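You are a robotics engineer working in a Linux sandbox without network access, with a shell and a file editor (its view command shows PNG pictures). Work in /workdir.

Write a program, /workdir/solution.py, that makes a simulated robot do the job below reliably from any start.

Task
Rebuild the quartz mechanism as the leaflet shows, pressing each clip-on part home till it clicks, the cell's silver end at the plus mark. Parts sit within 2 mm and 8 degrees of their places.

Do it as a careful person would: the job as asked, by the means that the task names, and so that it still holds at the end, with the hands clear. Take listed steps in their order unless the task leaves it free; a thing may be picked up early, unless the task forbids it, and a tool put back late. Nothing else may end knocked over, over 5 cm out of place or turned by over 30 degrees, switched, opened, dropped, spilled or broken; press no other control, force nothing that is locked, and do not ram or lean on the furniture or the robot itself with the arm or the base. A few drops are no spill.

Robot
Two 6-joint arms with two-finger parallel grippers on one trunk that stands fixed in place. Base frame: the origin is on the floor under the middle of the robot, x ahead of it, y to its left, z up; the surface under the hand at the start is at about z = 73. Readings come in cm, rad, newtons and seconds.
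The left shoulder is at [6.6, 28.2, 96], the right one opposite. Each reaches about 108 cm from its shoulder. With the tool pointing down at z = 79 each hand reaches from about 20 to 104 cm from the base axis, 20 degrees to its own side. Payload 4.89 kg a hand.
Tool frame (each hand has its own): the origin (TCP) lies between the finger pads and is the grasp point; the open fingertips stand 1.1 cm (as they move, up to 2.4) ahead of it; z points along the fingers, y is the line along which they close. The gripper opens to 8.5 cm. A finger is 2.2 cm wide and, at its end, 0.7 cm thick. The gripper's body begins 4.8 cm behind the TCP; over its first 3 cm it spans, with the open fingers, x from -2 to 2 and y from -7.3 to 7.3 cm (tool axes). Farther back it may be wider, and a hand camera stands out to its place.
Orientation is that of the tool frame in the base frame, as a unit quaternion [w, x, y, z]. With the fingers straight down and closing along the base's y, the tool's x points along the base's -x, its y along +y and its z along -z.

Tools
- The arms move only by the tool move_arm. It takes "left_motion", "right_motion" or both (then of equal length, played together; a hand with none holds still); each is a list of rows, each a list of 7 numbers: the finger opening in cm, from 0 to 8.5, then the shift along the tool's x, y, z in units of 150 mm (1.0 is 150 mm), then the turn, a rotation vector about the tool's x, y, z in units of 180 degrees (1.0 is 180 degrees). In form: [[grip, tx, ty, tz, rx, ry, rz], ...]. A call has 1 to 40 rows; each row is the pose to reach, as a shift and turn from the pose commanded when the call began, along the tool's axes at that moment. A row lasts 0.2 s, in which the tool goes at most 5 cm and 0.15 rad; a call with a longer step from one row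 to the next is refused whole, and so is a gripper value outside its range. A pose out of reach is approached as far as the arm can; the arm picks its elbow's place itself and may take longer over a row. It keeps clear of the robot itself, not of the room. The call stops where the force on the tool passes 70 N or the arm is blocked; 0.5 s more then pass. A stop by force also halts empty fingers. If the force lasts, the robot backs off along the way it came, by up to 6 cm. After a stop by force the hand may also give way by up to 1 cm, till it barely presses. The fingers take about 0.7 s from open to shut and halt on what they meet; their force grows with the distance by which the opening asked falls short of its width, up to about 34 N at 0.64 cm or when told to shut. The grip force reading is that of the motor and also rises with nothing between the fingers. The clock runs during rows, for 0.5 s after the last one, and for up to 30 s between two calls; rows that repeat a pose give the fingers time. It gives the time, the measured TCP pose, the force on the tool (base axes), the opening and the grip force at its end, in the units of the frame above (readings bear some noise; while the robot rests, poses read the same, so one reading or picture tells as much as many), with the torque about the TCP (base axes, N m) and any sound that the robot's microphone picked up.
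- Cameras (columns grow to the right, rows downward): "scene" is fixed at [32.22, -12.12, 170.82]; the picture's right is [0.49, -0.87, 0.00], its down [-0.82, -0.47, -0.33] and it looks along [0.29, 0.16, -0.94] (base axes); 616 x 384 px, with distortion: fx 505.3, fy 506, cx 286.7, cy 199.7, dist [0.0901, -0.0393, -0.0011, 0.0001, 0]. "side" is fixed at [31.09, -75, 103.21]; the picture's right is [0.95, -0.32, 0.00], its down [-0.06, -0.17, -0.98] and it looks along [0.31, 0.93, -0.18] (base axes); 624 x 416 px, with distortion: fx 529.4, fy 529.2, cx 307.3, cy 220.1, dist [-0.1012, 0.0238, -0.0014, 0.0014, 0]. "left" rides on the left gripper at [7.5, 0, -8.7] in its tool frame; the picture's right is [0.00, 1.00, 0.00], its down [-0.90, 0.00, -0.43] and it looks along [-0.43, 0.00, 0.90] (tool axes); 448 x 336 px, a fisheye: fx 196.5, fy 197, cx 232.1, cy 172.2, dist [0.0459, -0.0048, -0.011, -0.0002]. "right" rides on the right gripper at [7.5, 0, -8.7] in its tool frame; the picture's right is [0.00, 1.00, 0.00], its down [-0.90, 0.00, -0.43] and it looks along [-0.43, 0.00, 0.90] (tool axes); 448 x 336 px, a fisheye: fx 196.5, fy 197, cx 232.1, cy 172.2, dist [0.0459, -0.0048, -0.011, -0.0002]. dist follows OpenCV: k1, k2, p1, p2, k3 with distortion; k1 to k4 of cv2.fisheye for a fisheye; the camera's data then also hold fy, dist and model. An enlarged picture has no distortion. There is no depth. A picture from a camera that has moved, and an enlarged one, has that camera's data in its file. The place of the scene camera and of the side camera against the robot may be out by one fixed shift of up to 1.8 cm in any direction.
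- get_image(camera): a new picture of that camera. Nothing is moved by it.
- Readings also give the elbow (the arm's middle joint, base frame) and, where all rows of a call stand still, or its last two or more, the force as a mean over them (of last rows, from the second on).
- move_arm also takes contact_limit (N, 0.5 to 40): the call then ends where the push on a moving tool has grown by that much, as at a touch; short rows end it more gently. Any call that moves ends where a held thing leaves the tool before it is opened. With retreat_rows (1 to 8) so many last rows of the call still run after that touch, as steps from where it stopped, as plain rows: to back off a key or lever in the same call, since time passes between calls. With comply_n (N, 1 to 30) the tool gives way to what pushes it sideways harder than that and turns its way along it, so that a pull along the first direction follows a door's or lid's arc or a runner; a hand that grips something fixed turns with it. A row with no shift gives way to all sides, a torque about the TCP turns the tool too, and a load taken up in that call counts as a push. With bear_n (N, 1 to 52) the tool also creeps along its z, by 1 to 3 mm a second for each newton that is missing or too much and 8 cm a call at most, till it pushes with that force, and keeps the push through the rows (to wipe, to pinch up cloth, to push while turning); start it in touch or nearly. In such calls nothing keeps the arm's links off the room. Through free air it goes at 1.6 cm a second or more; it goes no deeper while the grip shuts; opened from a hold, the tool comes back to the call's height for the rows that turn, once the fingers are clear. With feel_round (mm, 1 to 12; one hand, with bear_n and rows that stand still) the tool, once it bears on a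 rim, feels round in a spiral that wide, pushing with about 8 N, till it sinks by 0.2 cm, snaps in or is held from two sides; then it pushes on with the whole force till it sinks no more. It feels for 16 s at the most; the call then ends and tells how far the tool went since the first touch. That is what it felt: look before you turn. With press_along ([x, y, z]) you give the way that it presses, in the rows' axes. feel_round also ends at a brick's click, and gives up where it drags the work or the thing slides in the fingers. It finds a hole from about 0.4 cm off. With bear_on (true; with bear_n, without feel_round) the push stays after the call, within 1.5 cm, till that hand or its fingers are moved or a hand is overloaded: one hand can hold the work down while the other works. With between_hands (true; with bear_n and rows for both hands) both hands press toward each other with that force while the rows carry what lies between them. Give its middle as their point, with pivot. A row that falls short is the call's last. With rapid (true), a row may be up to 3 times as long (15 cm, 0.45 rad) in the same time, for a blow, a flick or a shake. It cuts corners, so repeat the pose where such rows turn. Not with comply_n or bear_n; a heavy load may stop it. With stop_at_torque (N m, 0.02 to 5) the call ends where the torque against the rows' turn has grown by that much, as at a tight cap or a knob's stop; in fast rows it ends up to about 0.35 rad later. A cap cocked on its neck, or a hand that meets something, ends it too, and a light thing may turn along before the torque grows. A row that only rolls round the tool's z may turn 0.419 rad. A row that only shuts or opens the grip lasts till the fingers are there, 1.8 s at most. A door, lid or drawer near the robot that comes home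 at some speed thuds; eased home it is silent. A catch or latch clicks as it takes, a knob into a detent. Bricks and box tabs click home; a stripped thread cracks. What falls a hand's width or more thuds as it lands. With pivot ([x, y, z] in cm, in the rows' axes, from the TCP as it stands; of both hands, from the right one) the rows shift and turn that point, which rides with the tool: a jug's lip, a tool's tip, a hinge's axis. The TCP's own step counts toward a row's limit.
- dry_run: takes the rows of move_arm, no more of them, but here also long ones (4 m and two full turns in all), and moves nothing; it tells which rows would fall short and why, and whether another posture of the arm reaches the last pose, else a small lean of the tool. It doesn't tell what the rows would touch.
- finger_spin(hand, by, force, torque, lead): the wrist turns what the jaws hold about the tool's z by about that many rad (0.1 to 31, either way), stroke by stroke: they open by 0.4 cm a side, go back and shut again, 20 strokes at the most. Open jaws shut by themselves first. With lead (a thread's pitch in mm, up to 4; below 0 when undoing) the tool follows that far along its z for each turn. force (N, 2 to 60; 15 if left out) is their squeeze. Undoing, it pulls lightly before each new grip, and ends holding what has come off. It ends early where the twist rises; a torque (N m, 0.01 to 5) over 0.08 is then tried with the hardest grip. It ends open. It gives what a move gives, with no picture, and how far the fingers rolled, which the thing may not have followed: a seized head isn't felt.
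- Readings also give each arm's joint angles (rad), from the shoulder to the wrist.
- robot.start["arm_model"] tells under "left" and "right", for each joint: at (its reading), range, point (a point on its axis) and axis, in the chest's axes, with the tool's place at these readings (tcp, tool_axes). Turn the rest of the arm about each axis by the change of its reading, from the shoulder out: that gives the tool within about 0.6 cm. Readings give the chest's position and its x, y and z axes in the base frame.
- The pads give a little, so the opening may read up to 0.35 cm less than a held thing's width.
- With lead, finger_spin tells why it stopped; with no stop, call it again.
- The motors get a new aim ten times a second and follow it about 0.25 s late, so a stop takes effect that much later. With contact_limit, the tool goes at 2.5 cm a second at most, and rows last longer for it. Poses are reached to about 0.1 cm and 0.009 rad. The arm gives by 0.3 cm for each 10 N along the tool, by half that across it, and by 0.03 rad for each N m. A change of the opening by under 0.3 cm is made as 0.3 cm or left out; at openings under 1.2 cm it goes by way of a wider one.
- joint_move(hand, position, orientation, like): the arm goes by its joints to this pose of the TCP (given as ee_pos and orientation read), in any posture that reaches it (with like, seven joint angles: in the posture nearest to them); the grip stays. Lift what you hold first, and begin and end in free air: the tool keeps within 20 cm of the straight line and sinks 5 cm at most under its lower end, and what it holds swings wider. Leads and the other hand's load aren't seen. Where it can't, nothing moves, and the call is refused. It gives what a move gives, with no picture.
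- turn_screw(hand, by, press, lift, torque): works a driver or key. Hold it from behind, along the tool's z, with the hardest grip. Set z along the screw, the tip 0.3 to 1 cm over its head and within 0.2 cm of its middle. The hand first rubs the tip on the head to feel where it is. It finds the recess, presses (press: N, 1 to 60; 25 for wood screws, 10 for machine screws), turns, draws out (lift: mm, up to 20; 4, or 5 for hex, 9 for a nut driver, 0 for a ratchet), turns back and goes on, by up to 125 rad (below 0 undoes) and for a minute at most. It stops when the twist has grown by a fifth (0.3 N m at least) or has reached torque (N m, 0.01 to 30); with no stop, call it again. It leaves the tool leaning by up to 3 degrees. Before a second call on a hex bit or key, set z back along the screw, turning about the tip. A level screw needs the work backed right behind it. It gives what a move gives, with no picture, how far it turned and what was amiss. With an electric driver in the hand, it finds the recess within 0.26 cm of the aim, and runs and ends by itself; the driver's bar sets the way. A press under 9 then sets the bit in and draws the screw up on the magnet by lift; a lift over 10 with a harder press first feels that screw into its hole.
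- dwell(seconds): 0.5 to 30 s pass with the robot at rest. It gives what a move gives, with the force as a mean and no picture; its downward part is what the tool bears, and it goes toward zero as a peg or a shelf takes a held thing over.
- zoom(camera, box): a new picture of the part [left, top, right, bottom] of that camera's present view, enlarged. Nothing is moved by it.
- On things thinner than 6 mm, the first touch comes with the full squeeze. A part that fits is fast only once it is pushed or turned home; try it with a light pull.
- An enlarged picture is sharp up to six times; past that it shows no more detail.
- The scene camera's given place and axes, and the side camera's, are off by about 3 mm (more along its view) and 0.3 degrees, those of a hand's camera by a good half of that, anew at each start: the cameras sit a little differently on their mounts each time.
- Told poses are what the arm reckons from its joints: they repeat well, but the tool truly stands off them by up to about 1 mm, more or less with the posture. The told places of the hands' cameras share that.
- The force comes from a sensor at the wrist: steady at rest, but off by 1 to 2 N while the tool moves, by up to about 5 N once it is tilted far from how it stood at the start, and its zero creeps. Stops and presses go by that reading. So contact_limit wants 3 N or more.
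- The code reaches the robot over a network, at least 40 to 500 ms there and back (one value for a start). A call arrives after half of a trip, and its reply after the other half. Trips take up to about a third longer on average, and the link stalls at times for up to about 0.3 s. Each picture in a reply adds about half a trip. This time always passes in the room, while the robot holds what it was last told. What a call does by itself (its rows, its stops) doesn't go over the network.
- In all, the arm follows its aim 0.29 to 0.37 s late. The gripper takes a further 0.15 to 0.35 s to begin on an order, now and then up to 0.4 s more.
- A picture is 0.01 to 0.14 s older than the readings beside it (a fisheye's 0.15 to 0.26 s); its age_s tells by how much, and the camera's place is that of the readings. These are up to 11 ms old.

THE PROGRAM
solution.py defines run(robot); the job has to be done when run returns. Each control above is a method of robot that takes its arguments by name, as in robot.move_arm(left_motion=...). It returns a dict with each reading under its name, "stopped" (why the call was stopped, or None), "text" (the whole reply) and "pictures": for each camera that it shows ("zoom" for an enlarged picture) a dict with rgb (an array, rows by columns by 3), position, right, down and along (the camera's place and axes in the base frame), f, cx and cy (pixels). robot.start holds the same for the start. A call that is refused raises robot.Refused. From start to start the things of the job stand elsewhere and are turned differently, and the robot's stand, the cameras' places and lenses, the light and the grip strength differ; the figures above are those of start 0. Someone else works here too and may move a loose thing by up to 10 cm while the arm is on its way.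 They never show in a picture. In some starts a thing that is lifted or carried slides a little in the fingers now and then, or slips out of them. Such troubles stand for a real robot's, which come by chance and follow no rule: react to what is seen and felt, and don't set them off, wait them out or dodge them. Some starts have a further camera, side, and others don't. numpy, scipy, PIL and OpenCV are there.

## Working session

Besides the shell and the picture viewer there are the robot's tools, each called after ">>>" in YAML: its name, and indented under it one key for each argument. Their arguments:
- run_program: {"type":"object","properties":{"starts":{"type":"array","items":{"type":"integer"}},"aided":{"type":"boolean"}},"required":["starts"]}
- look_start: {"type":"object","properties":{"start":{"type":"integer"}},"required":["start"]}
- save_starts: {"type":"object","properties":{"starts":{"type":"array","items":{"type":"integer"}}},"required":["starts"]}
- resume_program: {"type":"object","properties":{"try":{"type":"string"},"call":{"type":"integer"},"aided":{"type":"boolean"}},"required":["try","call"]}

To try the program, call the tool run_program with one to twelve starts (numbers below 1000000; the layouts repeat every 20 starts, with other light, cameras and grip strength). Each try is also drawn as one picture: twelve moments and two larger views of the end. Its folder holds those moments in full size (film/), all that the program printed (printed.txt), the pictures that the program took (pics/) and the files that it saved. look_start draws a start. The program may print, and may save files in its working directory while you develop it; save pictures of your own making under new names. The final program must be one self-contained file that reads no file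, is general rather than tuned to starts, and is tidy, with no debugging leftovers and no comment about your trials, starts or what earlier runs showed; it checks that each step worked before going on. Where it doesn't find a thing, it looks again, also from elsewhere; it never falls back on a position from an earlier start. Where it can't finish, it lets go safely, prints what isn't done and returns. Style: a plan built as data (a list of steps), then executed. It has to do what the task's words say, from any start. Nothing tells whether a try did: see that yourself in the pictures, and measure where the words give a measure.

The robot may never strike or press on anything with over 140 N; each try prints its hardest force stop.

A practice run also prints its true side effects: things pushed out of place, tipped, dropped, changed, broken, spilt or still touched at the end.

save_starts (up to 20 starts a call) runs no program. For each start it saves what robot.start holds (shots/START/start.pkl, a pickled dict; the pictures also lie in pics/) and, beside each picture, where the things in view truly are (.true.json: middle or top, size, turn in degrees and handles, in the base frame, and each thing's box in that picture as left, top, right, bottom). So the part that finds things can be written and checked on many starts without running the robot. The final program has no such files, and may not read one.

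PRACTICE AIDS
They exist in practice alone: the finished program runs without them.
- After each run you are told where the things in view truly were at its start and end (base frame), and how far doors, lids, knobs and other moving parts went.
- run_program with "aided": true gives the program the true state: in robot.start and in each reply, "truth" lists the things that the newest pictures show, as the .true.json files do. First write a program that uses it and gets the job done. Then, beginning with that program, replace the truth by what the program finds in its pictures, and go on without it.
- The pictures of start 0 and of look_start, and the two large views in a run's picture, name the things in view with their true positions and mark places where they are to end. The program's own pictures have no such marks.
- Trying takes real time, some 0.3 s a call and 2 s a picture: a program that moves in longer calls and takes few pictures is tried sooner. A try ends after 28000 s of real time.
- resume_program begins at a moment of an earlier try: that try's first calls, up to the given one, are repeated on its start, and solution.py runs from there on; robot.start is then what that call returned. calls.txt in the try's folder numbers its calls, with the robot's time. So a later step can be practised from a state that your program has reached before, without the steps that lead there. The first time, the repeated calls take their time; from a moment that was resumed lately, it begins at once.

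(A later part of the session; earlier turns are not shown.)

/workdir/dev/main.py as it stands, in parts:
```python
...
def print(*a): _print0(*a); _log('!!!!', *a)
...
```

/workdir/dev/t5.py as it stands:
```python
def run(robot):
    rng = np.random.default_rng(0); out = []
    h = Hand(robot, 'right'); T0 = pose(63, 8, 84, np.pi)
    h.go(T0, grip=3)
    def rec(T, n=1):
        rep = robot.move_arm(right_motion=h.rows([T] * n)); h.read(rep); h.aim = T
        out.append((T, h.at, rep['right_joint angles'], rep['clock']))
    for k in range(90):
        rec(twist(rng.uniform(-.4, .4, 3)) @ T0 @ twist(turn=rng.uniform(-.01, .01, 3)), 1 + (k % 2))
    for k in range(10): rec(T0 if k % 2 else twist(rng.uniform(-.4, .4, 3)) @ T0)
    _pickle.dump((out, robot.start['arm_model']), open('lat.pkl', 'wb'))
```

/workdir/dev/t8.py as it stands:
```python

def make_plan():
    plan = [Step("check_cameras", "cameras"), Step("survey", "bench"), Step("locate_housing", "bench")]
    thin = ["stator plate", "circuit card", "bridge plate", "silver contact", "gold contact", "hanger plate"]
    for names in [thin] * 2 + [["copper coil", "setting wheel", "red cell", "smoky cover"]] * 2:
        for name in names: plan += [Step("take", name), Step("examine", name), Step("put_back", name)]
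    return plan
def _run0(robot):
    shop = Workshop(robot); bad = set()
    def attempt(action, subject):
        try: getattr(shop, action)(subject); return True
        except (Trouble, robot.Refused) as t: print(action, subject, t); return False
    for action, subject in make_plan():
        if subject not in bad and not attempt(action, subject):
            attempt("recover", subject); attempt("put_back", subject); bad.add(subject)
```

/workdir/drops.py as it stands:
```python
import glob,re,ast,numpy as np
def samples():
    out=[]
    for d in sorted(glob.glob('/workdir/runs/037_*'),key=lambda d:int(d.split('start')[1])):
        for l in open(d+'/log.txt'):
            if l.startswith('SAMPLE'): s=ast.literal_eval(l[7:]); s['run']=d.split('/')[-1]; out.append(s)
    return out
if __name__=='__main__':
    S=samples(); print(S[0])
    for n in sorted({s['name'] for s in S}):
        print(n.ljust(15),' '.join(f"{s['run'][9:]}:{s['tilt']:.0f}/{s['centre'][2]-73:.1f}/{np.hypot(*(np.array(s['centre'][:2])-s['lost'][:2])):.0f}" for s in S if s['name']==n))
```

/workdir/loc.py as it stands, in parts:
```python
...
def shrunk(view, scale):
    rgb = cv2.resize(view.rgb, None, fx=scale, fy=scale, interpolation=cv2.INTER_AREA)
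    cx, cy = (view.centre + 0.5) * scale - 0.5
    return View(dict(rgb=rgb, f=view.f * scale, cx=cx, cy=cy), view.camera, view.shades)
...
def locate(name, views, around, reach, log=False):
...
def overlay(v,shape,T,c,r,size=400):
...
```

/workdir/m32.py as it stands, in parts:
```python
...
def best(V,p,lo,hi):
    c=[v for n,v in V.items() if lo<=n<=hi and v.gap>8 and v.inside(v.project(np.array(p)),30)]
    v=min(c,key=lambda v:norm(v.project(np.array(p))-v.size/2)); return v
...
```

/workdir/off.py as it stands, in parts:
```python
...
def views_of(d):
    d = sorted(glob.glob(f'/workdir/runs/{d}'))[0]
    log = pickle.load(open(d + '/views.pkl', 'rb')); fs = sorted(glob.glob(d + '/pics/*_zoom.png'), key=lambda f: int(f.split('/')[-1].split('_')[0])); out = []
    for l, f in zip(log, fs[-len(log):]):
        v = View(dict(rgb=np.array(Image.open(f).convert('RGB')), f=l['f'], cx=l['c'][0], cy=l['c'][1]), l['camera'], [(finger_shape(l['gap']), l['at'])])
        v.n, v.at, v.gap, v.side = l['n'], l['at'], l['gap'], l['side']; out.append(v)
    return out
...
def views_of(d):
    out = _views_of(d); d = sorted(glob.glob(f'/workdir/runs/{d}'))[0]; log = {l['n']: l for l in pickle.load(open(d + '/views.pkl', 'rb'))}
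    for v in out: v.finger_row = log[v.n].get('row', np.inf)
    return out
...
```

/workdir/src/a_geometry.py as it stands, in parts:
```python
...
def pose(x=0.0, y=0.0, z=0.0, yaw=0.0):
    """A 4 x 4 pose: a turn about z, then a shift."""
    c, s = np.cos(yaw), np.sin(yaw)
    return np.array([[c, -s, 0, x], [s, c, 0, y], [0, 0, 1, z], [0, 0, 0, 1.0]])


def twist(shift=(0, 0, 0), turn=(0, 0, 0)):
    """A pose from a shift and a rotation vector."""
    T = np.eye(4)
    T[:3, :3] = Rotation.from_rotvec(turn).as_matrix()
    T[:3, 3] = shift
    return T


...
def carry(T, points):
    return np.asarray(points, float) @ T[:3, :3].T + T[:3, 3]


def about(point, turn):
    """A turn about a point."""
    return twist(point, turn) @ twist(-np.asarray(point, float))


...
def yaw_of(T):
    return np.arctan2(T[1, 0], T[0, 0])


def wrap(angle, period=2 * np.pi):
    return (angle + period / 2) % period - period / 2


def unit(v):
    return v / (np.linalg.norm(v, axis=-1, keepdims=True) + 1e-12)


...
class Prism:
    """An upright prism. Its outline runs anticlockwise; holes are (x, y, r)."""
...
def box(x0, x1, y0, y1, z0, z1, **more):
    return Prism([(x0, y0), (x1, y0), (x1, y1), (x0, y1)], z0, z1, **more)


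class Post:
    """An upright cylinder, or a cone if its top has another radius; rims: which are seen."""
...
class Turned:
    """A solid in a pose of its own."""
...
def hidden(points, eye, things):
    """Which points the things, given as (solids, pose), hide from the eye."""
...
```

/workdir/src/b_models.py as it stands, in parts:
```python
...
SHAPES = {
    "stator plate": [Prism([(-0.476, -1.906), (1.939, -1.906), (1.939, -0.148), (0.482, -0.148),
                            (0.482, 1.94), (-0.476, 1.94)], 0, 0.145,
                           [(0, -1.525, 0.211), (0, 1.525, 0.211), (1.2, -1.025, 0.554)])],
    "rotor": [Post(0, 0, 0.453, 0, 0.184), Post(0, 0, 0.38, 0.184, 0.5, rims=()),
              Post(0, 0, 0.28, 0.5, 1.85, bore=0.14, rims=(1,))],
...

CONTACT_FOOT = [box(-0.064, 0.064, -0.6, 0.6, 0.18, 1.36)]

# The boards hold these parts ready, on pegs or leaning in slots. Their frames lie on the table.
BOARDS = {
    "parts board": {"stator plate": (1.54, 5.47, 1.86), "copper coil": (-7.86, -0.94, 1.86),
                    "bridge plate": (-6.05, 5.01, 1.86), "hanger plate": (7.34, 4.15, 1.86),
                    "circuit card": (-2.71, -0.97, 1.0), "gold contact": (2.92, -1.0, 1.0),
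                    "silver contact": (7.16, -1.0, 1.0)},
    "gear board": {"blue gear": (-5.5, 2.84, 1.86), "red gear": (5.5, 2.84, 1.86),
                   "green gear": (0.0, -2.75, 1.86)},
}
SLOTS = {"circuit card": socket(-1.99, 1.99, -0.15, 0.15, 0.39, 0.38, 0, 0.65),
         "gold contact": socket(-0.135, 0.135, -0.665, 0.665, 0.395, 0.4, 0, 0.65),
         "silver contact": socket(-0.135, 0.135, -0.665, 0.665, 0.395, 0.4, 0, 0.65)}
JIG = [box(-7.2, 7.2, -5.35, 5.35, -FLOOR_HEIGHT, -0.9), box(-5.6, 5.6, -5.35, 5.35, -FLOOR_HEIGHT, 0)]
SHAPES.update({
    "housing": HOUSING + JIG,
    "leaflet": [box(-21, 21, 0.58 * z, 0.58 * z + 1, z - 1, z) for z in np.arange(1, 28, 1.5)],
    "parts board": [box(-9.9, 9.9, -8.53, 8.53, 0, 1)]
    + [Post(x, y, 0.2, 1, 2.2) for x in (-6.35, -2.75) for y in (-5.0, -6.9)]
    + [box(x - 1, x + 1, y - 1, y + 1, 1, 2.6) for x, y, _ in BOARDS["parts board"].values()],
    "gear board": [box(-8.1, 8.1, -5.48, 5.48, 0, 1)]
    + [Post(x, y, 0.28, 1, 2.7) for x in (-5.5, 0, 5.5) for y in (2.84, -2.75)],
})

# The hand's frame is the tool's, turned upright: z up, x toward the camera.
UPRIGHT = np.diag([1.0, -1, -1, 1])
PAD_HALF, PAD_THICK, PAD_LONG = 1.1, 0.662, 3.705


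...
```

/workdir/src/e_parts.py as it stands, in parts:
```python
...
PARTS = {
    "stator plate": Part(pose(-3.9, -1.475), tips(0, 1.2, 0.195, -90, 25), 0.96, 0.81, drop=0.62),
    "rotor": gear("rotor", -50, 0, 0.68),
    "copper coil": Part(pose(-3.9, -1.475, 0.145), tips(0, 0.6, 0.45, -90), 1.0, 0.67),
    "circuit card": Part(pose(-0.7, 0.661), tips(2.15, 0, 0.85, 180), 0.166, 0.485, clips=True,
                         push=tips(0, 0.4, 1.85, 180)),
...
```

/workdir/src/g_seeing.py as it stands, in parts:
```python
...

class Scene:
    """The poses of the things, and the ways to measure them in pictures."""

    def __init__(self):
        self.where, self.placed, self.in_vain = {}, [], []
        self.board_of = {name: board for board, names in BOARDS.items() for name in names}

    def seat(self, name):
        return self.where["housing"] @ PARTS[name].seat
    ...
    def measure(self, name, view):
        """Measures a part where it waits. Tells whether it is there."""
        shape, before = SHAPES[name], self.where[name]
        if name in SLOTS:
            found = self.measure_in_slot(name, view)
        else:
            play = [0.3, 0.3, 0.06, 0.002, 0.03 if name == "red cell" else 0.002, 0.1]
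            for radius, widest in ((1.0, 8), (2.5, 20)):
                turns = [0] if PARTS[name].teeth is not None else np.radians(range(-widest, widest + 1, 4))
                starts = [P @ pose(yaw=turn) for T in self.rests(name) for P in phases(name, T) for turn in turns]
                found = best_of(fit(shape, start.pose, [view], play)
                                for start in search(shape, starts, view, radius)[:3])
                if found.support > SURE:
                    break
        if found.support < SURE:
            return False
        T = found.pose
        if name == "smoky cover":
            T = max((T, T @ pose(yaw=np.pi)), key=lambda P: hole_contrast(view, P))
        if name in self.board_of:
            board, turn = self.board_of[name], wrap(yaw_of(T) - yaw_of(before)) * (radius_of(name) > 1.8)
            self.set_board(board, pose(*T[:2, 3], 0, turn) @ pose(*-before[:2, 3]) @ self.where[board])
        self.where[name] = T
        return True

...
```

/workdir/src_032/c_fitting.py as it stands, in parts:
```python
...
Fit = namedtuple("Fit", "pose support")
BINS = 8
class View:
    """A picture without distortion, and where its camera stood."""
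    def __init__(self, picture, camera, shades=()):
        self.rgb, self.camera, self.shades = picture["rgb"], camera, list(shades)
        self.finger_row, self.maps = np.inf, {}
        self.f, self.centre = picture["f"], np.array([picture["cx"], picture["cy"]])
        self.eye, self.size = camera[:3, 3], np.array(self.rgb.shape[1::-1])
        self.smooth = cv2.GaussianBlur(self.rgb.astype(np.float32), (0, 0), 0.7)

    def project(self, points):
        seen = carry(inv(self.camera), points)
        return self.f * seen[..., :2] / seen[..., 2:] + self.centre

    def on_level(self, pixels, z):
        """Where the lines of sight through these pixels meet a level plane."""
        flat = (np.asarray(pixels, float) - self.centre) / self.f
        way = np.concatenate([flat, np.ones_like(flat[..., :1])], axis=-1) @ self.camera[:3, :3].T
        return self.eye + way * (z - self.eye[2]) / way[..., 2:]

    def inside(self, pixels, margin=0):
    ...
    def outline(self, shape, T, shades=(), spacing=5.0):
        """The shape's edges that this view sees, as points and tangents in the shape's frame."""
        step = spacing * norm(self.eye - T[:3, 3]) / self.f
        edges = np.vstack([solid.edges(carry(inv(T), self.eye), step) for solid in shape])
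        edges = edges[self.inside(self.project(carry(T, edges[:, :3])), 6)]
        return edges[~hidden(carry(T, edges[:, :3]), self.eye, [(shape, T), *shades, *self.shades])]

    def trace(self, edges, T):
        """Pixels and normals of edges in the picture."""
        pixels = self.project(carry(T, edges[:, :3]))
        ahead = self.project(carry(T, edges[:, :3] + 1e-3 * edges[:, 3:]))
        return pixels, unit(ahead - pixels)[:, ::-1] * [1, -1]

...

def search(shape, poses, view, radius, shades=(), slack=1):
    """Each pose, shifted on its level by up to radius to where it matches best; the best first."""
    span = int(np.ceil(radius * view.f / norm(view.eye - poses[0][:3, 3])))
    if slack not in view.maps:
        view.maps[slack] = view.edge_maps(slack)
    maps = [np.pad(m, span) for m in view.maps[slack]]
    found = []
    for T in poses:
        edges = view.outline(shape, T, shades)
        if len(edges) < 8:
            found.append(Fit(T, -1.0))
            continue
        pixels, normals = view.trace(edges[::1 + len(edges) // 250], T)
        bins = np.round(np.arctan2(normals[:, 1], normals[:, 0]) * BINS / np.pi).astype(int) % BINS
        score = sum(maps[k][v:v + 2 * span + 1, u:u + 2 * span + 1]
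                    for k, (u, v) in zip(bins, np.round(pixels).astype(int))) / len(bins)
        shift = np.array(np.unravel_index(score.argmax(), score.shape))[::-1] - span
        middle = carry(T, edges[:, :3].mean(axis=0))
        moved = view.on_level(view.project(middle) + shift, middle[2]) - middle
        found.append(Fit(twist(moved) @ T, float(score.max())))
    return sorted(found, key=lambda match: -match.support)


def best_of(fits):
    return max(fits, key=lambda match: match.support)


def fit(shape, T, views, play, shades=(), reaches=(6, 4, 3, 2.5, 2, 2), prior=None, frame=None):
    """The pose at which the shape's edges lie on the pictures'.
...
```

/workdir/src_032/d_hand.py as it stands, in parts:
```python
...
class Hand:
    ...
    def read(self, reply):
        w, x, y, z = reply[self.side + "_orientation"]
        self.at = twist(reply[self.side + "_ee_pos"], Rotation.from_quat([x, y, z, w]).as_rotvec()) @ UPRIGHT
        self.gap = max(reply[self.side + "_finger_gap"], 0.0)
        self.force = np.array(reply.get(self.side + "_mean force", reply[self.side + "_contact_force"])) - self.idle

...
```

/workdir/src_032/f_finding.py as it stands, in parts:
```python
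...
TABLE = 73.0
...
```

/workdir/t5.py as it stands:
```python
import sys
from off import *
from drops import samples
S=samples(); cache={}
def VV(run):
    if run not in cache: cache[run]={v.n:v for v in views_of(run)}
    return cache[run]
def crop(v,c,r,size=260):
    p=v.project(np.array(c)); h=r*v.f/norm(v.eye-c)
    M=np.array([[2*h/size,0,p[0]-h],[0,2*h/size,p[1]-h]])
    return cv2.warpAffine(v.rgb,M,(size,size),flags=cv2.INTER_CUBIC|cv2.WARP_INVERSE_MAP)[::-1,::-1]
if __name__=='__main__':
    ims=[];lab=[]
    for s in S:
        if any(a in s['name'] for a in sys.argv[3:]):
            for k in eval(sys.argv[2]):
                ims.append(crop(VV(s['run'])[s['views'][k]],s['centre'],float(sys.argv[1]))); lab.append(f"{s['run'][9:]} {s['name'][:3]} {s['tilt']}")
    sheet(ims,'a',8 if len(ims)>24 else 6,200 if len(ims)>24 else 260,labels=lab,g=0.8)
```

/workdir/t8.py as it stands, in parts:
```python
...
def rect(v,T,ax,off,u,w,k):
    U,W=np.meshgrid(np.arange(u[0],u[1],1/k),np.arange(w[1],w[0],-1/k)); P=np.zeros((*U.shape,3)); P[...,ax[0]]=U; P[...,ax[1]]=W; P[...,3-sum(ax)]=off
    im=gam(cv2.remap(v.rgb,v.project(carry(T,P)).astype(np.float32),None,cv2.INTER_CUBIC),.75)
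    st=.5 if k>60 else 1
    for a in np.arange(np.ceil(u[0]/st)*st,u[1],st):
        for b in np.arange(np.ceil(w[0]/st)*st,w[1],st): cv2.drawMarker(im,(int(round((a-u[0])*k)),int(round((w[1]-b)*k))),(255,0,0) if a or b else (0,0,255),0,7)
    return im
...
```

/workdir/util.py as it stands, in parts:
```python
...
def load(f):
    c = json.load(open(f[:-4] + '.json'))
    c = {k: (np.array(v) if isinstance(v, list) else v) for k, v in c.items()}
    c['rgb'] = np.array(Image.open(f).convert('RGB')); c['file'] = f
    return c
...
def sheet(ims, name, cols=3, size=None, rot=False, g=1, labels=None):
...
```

View /workdir/v/a.png

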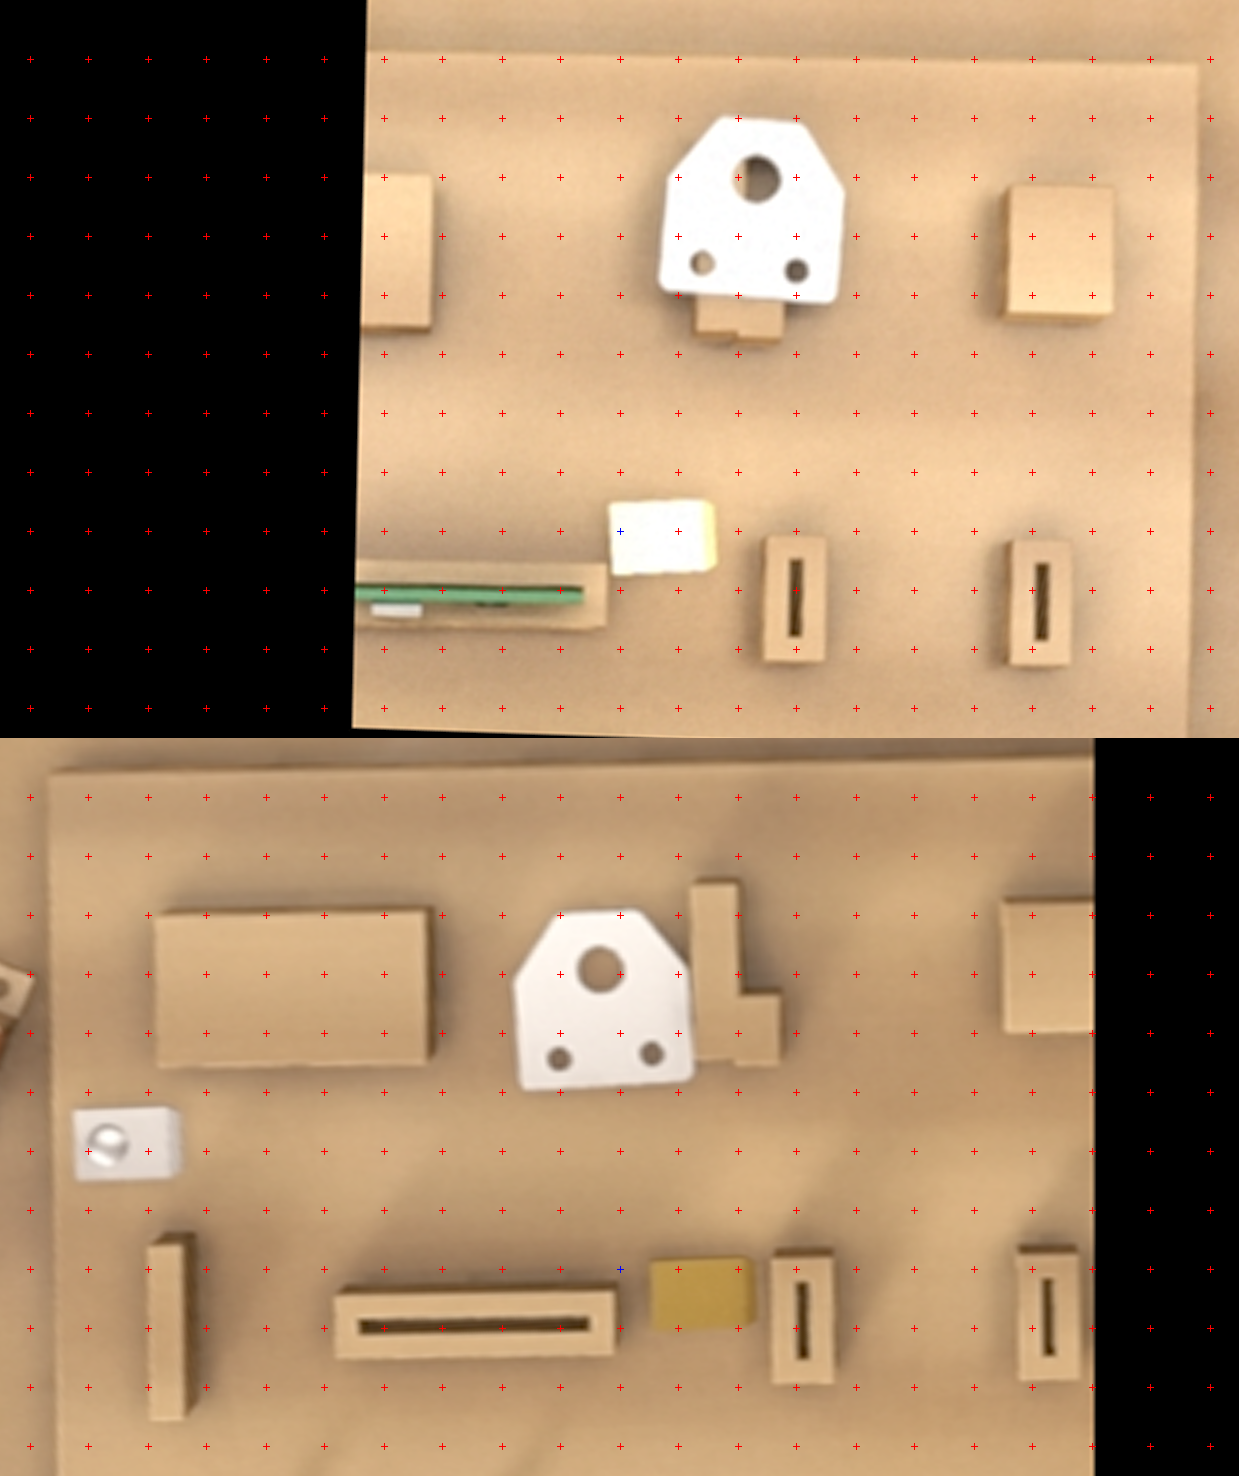

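```bash
cd /workdir && cp -r src src_038 && python3 - <<'E'
p='/workdir/src/b_models.py'; s=open(p).read()
s=s.replace('''CONTACT_FOOT = [box(-0.064, 0.064, -0.6, 0.6, 0.18, 1.36)]
''','''CONTACT_FOOT = [box(-0.064, 0.064, -0.6, 0.6, 0.18, 1.36)]


def ring(x, y, r, z):
    return Post(x, y, r, z - 0.001, z, rims=(1,))


def slot_plate(half, face, height, marks, yaw=0.0):
    """A plate that stands on its tapered foot, with marks on one face."""
    foot = Prism([(0.1 - half, 0), (half - 0.1, 0), (half, 0.18), (-half, 0.18)], -0.02, 0.02, foot=False)
    return [Turned(solid, pose(yaw=yaw) @ twist(turn=(np.pi / 2, 0, 0)))
            for solid in (box(-half, half, 0.18, height, -face, face), foot, *marks)]


# The parts as they look from any side.
ALL_ROUND = {
    **SHAPES,
    **{name: [Post(0, 0, norm(shape[0].outline, axis=1).mean(), 0, 0.135), shape[1], ring(0, 0, 0.17, 0)]
       for name, shape in SHAPES.items() if "gear" in name},
    **{name: SHAPES[name] + [ring(0, 0, 0.17, 0)] for name in ("rotor", "setting wheel")},
    "copper coil": SHAPES["copper coil"] + [
        Turned(Post(0, 0, 0.47, -1.04, 1.04, rims=()), twist((0, 0, 0.7), (np.pi / 2, 0, 0)))],
    "circuit card": slot_plate(1.9, 0.083, 1.9, [
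        ring(0.4, 1.15, 0.35, 0.085), *(box(x, x + 0.3, 0.2, 0.7, 0.085, 0.085) for x in (-1.55, -1.05, 0.85, 1.35)),
        Turned(Post(0, 0, 0.15, -1.62, -0.8), twist((0, 1.35, 0.23), (0, np.pi / 2, 0)))]),
    "silver contact": slot_plate(0.6, 0.064, 1.8, [ring(0, 1.23, 0.35, 0.066)], np.pi / 2),
    "gold contact": slot_plate(0.6, 0.064, 1.8, [ring(0, 1.23, 0.35, 0.066)], -np.pi / 2),
}
''')
s=s.replace('''    + [box(x - 1, x + 1, y - 1, y + 1, 1, 2.6) for x, y, _ in BOARDS["parts board"].values()],
''','''    + [box(*block, 1, 1.86) for block in (
        (-8.0, -3.35, 3.5, 6.1), (1.15, 1.92, 3.55, 6.5), (1.92, 2.65, 3.45, 4.62), (6.45, 8.25, 3.85, 6.05),
        (-8.17, -7.56, -2.45, 0.55), (-5.09, -0.33, -1.5, -0.44), (2.39, 3.45, -2.07, 0.07), (6.63, 7.69, -2.07, 0.07))],
''')
s+='''

def ball_of(name):
    """The middle of a part, and how far it reaches from there."""
    points = np.vstack([solid.edges(np.array([30.0, 20, 40]), 0.1)[:, :3] for solid in ALL_ROUND[name]])
    middle = (points.min(axis=0) + points.max(axis=0)) / 2
    return middle, norm(points - middle, axis=1).max()
'''
open(p,'w').write(s)

p='/workdir/src/c_fitting.py'; s=open(p).read()
s=s.replace('''        self.finger_row, self.maps = np.inf, {}
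''','''        self.finger_row, self.maps, self.up = np.inf, {}, np.array([0, 0, 1.0])
''')
s=s.replace('''    def on_level(self, pixels, z):
        """Where the lines of sight through these pixels meet a level plane."""
''','''    def shrunk(self, scale):
        rgb = cv2.resize(self.rgb, None, fx=scale, fy=scale, interpolation=cv2.INTER_AREA)
        cx, cy = (self.centre + 0.5) * scale - 0.5
        return View({"rgb": rgb, "f": self.f * scale, "cx": cx, "cy": cy}, self.camera, self.shades)

    def on_level(self, pixels, point):
        """Where the lines of sight through these pixels meet the level plane through a point."""
''')
s=s.replace('''        return self.eye + way * (z - self.eye[2]) / way[..., 2:]
''','''        return self.eye + way * ((point - self.eye) @ self.up) / (way @ self.up)[..., None]
''')
s=s.replace("view.on_level(view.project(middle) + shift, middle[2])","view.on_level(view.project(middle) + shift, middle)")
s=s.replace('''        bins = np.round(np.arctan2(normals[:, 1], normals[:, 0]) * BINS / np.pi).astype(int) % BINS
        score = sum(maps[k][v:v + 2 * span + 1, u:u + 2 * span + 1]
                    for k, (u, v) in zip(bins, np.round(pixels).astype(int))) / len(bins)
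''','''        score = edge_scores(maps, pixels, normals, 2 * span + 1, 2 * span + 1)
''')
s=s.replace('''def search(shape,''','''def edge_scores(maps, pixels, normals, width, height):
    """How well these edges match the maps, for each shift to the right and down."""
    bins = np.round(np.arctan2(normals[:, 1], normals[:, 0]) * BINS / np.pi).astype(int) % BINS
    return sum(maps[k][v:v + height, u:u + width] for k, (u, v) in zip(bins, np.round(pixels).astype(int))) / len(bins)


def search(shape,''')
s=s.replace('''def best_of(fits):''','''def search_all_round(shape, middle, size, views, places, count):
    """The shape in so many chance turns, each with its middle at the place where all views match best."""
    pad, centre, outlines, found = 90, places.mean(axis=0), {}, []
    maps = [np.pad(view.edge_maps(1), ((0, 0), (pad, pad), (pad, pad))) for view in views]
    spots = [np.round(view.project(places).clip(-30, view.size + 30)).astype(int) + pad for view in views]
    windows = [(spot.min(axis=0), np.ptp(spot, axis=0) + 1, spot - spot.min(axis=0)) for spot in spots]
    for turn in Rotation.random(count).as_rotvec():
        T, score = twist(centre, turn) @ twist(-middle), 0
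        for view, edge_maps, (corner, extent, spot) in zip(views, maps, windows):
            eye = carry(inv(T), view.eye)
            side = tuple(np.round(5 * unit(eye - middle)))
            if side not in outlines:
                edges = np.vstack([solid.edges(eye, size / 6) for solid in shape])
                edges = edges[~hidden(edges[:, :3], eye, [(shape, np.eye(4))])]
                outlines[side] = edges[::1 + len(edges) // 100]
            pixels, normals = view.trace(outlines[side], T)
            scores = edge_scores(edge_maps, pixels - view.project(centre) + corner, normals, *extent)
            score = score + scores[spot[:, 1], spot[:, 0]]
        found.append(Fit(twist(places[score.argmax()] - centre) @ T, score.max()))
    return sorted(found, key=lambda match: -match.support)


def best_of(fits):''')
open(p,'w').write(s)

p='/workdir/src/g_seeing.py'; s=open(p).read()
s=s.replace('''class Scene:''','''def locate(name, views, around):
    """The pose of a part that may lie any way up, about a place in plan."""
    shape, (middle, size) = ALL_ROUND[name], ball_of(name)
    rough, fine = ([view.shrunk(min(pixels * norm(view.eye - around) / view.f / size, 1)) for view in views]
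                   for pixels in (24, 60))

    def refine(T, pictures):
        return fit(shape, T, pictures, [0.5] * 3 + [0.3] * 3, reaches=(4, 3, 3, 2, 2, 1.5), frame=T @ twist(middle))

    def evidence(found, pictures):
        return (found.support - 0.4) * sum(len(view.outline(shape, found.pose)) for view in pictures)

    span, starts = np.arange(-1, 1, size / (16 + 8 * size)) * (1 + size / 2), []
    for low in (TABLE, TABLE + 2.3):
        places = np.array(list(product(around[0] + span, around[1] + span, np.arange(low, low + 2.3, size / 12))))
        count = 8000 if PARTS[name].teeth is None else 1200
        starts += search_all_round(shape, middle, size, rough, places, count)[:40]
    likely = sorted((refine(start.pose, rough) for start in starts), key=lambda found: -evidence(found, rough))
    flips = [about(middle, np.pi * axis) for axis in np.vstack([np.zeros(3), np.eye(3)])]
    return max((refine(refine(found.pose @ flip, rough).pose, fine) for found in likely[:8] for flip in flips),
               key=lambda found: evidence(found, fine))


class Scene:''')
open(p,'w').write(s)
E
cat > ev.py <<'E'
import sys,time,os
os.environ['OMP_NUM_THREADS']=os.environ['OPENBLAS_NUM_THREADS']='1'
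from t5 import *
cv2.setNumThreads(1)
k=int(sys.argv[1]); out={}; rnd=np.random.RandomState(k); pat=sys.argv[2:]
for i,s in enumerate(S):
    if i%2!=k or pat and not any(p in s['name'] for p in pat): continue
    V=[VV(s['run'])[n] for n in s['views']]; t=time.time(); mid,size=ball_of(s['name'])
    c=np.array(s['centre'])+[*rnd.uniform(-.6,.6,2)*(1+size/2),0]; c[2]=74.5
    f=locate(s['name'],V,c); T=f.pose; out[i]=f
    print(i,s['run'][9:],s['name'],s['tilt'],round(np.degrees(np.arccos(T[2,2].clip(-1,1)))),round(norm(carry(T,mid)-s['centre']),2),round(f.support,2),round(time.time()-t),flush=True)
    pickle.dump({i:tuple(f) for i,f in out.items()},open(f'ev{k}{"x" if pat else ""}.pkl','wb'))
E
nohup python3 ev.py 0 > ev0.txt 2>&1 &
nohup python3 ev.py 1 > ev1.txt 2>&1 &
sleep 240; cat ev0.txt ev1.txt
```

```text
0 0 white gear 119 120 0.09 0.62 5
2 0 rotor 0 0 0.07 0.89 6
4 0 green gear 118 119 0.13 0.7 7
6 0 gold contact 85 86 0.03 0.62 26
8 0 red cell 45 145 0.24 0.82 13
10 0 circuit card 79 154 3.81 0.61 18
12 0 red gear 25 24 0.08 0.62 5
14 0 copper coil 14 13 0.12 0.71 21
16 1 white gear 0 2 0.1 0.65 5
18 1 rotor 95 96 0.06 0.69 6
20 1 green gear 0 6 0.2 0.5 7
22 1 gold contact 85 86 0.03 0.73 26
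24 1 bridge plate 29 97 4.3 0.63 14
26 1 red gear 0 1 0.12 0.66 5
28 1 copper coil 0 1 0.09 0.84 21
30 2 white gear 0 2 0.15 0.63 5
32 2 rotor 95 97 0.12 0.85 6
34 2 green gear 118 119 0.09 0.44 7
36 2 gold contact 85 97 0.2 0.58 27
1 0 stator plate 180 180 0.08 0.87 17
3 0 silver contact 90 90 0.1 0.59 28
5 0 hanger plate 0 1 0.14 0.89 17
7 0 yellow gear 0 2 0.13 0.69 5
9 0 bridge plate 6 112 4.4 0.4 15
11 0 blue gear 0 175 1.0 0.59 5
13 0 setting wheel 0 1 0.06 0.72 7
15 0 smoky cover 0 1 0.11 0.86 13
17 1 stator plate 16 16 0.1 0.85 18
19 1 silver contact 90 90 0.04 0.63 26
21 1 hanger plate 0 179 0.09 0.81 17
23 1 red cell 34 131 0.04 0.85 13
25 1 blue gear 0 2 0.07 0.61 5
27 1 setting wheel 0 0 0.08 0.91 7
29 1 smoky cover 11 165 0.09 0.86 12
31 2 stator plate 0 1 0.18 0.92 18
```

```bash
cd /workdir && sleep 560; cat ev0.txt ev1.txt | wc -l
```

```text
Still running in the background as job /tmp/bash_jobs.1000/1ebac536c9eb (pid 9466).
```

```bash
cd /workdir && sleep 330; cat > evs.py <<'E'
import sys
from t5 import *
R={}
for f in sorted(glob.glob('ev[01].pkl'))+sorted(glob.glob('ev[01]x.pkl')): R.update(pickle.load(open(f,'rb')))
bad=[]
for i,(T,sup) in sorted(R.items()):
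    s=S[i]; mid,size=ball_of(s['name']); tilt=np.degrees(np.arccos(T[2,2].clip(-1,1))); e=norm(carry(T,mid)-s['centre'])
    dy=abs(np.degrees(wrap(yaw_of(T)-np.radians(s['yaw'])))); n=s['name']
    ok=e<.35 and (n=='red cell' or abs(tilt-s['tilt'])<7) and (PARTS[n].teeth is not None or dy<12 or abs(T[2,0])>.9)
    if not ok: bad.append(i); print(i,s['run'][9:],n,s['tilt'],round(tilt),round(e,2),'dyaw',round(dy),round(sup,2))
print(len(bad),'of',len(R),'good supports',np.percentile([R[i][1] for i in R if i not in bad],[0,5,20,50]))
pickle.dump((R,bad),open('evs.pkl','wb'))
E
python3 evs.py
```

```text
9 0 bridge plate 6 112 4.4 dyaw 30 0.4
10 0 circuit card 79 154 3.81 dyaw 7 0.61
11 0 blue gear 0 175 1.0 dyaw 99 0.59
21 1 hanger plate 0 179 0.09 dyaw 180 0.81
24 1 bridge plate 29 97 4.3 dyaw 114 0.63
29 1 smoky cover 11 165 0.09 dyaw 0 0.86
36 2 gold contact 85 97 0.2 dyaw 0 0.58
39 2 bridge plate 4 76 4.1 dyaw 12 0.65
41 2 red gear 0 8 0.29 dyaw 30 0.65
43 2 copper coil 90 105 0.17 dyaw 72 0.73
44 2 smoky cover 2 175 0.3 dyaw 180 0.85
48 4 silver contact 90 85 0.97 dyaw 169 0.47
50 4 hanger plate 21 159 0.13 dyaw 179 0.82
53 4 bridge plate 9 117 2.85 dyaw 102 0.46
54 4 circuit card 90 48 2.1 dyaw 154 0.56
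59 4 smoky cover 0 15 1.02 dyaw 2 0.76
63 6 silver contact 85 84 2.29 dyaw 92 0.52
64 6 green gear 0 16 0.47 dyaw 135 0.45
65 6 hanger plate 21 159 0.09 dyaw 179 0.87
69 6 bridge plate 23 105 3.97 dyaw 31 0.54
71 6 blue gear 0 173 1.03 dyaw 23 0.64
73 6 copper coil 16 17 0.14 dyaw 180 0.81
83 7 bridge plate 49 111 2.87 dyaw 76 0.63
89 7 smoky cover 153 148 0.23 dyaw 180 0.81
95 8 hanger plate 0 179 0.14 dyaw 180 0.84
25 of 96 good supports [0.441 0.524 0.608 0.707]
```

```bash
cd /workdir && pkill -f ev.py; python3 evs.py | tail -22 | tail -12; python3 - <<'E'
p='/workdir/src/c_fitting.py'; s=open(p).read()
a=s.index('def search_all_round'); b=s.index('def best_of')
s=s[:a]+'''def apart(edges, eye, spacing):
    """Those edges that are not seen in the same place as another."""
    across = np.cross(edges[:, :3], unit(eye - edges[:, :3].mean(axis=0)))
    return edges[np.unique(np.round(across / spacing), axis=0, return_index=True)[1]]


def search_all_round(shape, middle, size, views, places, count):
    """The shape in so many chance turns, each with its middle at the place where all views match best."""
    pad, centre, outlines, found = 90, places.mean(axis=0), {}, []
    maps = [np.pad(view.edge_maps(1), ((0, 0), (pad, pad), (pad, pad))) for view in views]
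    spots = [np.round(view.project(places).clip(-30, view.size + 30)).astype(int) + pad for view in views]
    windows = [(spot.min(axis=0), np.ptp(spot, axis=0) + 1, spot - spot.min(axis=0)) for spot in spots]
    for turn in Rotation.random(count).as_rotvec():
        T, score = twist(centre, turn) @ twist(-middle), 0
        for view, edge_maps, (corner, extent, spot) in zip(views, maps, windows):
            eye = carry(inv(T), view.eye)
            side = tuple(np.round(6 * unit(eye - middle)))
            if side not in outlines:
                edges = np.vstack([solid.edges(eye, size / 12) for solid in shape])
                outlines[side] = apart(edges[~hidden(edges[:, :3], eye, [(shape, np.eye(4))])], eye, size / 6)
            pixels, normals = view.trace(outlines[side], T)
            scores = edge_scores(edge_maps, pixels - view.project(centre) + corner, normals, *extent)
            score = score + (scores[spot[:, 1], spot[:, 0]] - 0.25) * len(pixels)
        found.append(Fit(twist(places[score.argmax()] - centre) @ T, score.max()))
    return sorted(found, key=lambda match: -match.support)


'''+s[b:]
open(p,'w').write(s)
p='/workdir/src/g_seeing.py'; s=open(p).read()
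s=s.replace('''        return (found.support - 0.4) * sum(len(view.outline(shape, found.pose)) for view in pictures)
''','''        T = found.pose
        return (found.support - 0.35) * sum(len(apart(view.outline(shape, T, spacing=2), carry(inv(T), view.eye), size / 12))
                                            for view in pictures)
''')
open(p,'w').write(s)
p='/workdir/src/b_models.py'; s=open(p).read()
s=s.replace('''[Post(0, 0, norm(shape[0].outline, axis=1).mean(), 0, 0.135), shape[1], ring(0, 0, 0.17, 0)]
''','''[Post(0, 0, norm(shape[0].outline, axis=1).mean(), 0, 0.135), ring(0, 0, 0.17, 0), shape[1],
              Post(0, 0, 0.38 if shape[1].z0 > 0.2 else 0.28, 0.135, shape[1].z0, rims=())]
''')
open(p,'w').write(s)
p='/workdir/ev.py'; s=open(p).read()
s=s.replace("if i%2!=k or pat and not any(p in s['name'] for p in pat): continue","if i not in todo[k::2]: continue")
s=s.replace("for i,s in enumerate(S):","todo=[i for i,s in enumerate(S) if not pat or any(p==str(i) or p in s['name'] for p in pat)]\nfor i,s in enumerate(S):")
s=s.replace("rnd.uniform(-.6,.6,2)","np.random.RandomState(i).uniform(-.4,.4,2)")
open(p,'w').write(s)
E
L="9 10 11 24 36 39 41 43 48 53 54 59 63 64 69 71 83"; python3 ev.py 0 $L > ev0.txt 2>&1 & python3 ev.py 1 $L > ev1.txt 2>&1; wait; cat ev0.txt ev1.txt
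```

```text
54 4 circuit card 90 48 2.1 dyaw 154 0.56
59 4 smoky cover 0 15 1.02 dyaw 2 0.76
63 6 silver contact 85 84 2.29 dyaw 92 0.52
64 6 green gear 0 16 0.47 dyaw 135 0.45
65 6 hanger plate 21 159 0.09 dyaw 179 0.87
69 6 bridge plate 23 105 3.97 dyaw 31 0.54
71 6 blue gear 0 173 1.03 dyaw 23 0.64
73 6 copper coil 16 17 0.14 dyaw 180 0.81
83 7 bridge plate 49 111 2.87 dyaw 76 0.63
89 7 smoky cover 153 148 0.23 dyaw 180 0.81
95 8 hanger plate 0 179 0.14 dyaw 180 0.84
25 of 99 good supports [0.441 0.525 0.607 0.706]
9 0 bridge plate 6 5 0.16 0.79 12
11 0 blue gear 0 1 0.03 0.53 5
36 2 gold contact 85 87 0.16 0.57 23
41 2 red gear 0 8 0.3 0.64 5
48 4 silver contact 90 90 0.15 0.62 25
54 4 circuit card 90 90 0.12 0.81 18
63 6 silver contact 85 86 0.08 0.53 25
69 6 bridge plate 23 21 0.15 0.53 13
83 7 bridge plate 49 111 3.68 0.63 13
10 0 circuit card 79 17 2.26 0.58 16
24 1 bridge plate 29 46 3.4 0.42 13
39 2 bridge plate 4 5 0.16 0.83 12
43 2 copper coil 90 105 0.17 0.74 16
53 4 bridge plate 9 8 0.16 0.77 15
59 4 smoky cover 0 1 0.17 0.85 12
64 6 green gear 0 11 0.31 0.44 8
71 6 blue gear 0 173 1.03 0.64 6
```

```bash
cd /workdir && cat > evp.py <<'E'
import sys
from loc import overlay
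from t5 import *
R={}
for f in sorted(glob.glob('ev[01].pkl'))+sorted(glob.glob('ev[01]x.pkl')): R.update(pickle.load(open(f,'rb')))
ims=[];lab=[]
for i in map(int,sys.argv[1:]):
    s=S[i]
    for n in s['views']: ims.append(overlay(VV(s['run'])[n],ALL_ROUND[s['name']],R[i][0],s['centre'],ball_of(s['name'])[1]*1.2+.8,260)); lab.append(f"{i} {s['tilt']}")
sheet(ims,'a',6,260,labels=lab)
E
python3 evp.py 83 10 24 43 64 71 41 36
```

```text
(no output)
```

View /workdir/v/a.png

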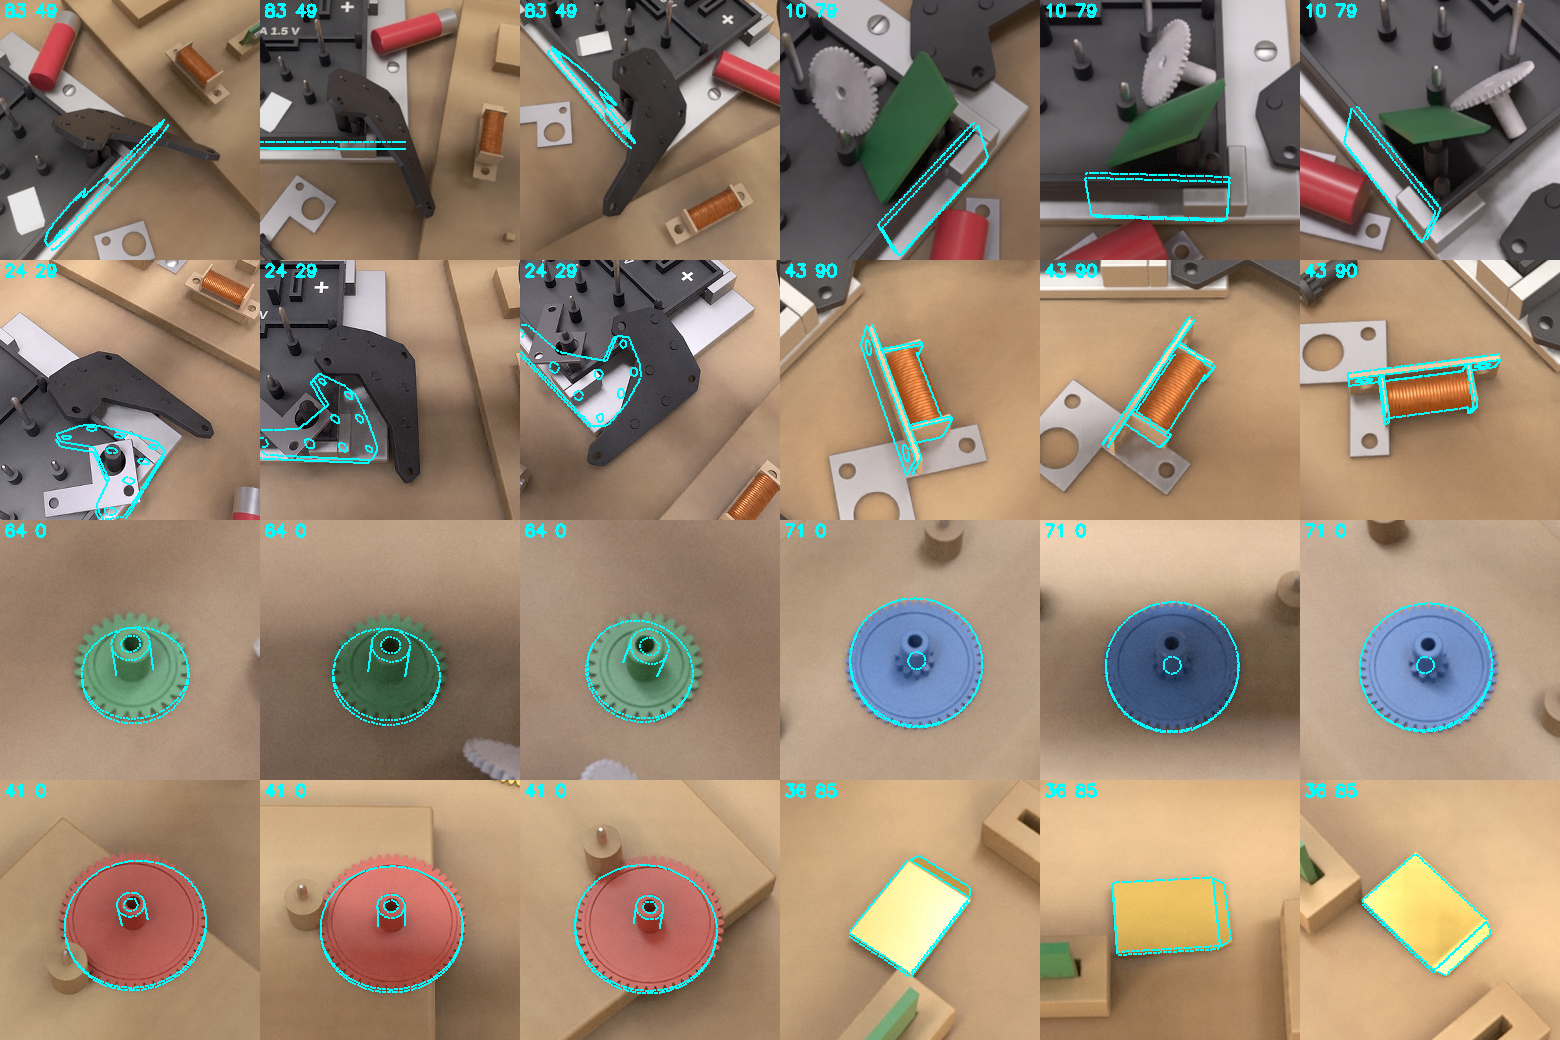

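```bash
cd /workdir && cat > t10.py <<'E'
from t8 import *
V=views_of('038_start45'); F=pickle.load(open('runs/038_start45/fits.pkl','rb'))
i,n,P,ns,sh=[f for f in F if f[1]=='housing'][0]; v=[v for v in V if v.n==ns[0]][0]; print(carry(inv(P),v.eye))
Image.fromarray(np.hstack([rect(v,P,(0,1),0,(-7.5,7.5),(-6.5,6.5),55),rect(v,P,(0,1),-.9,(-7.5,7.5),(-6.5,6.5),55)])).save('v/a.png')
E
python3 t10.py
```

```text
[ 0.054 -7.319 17.078]
```

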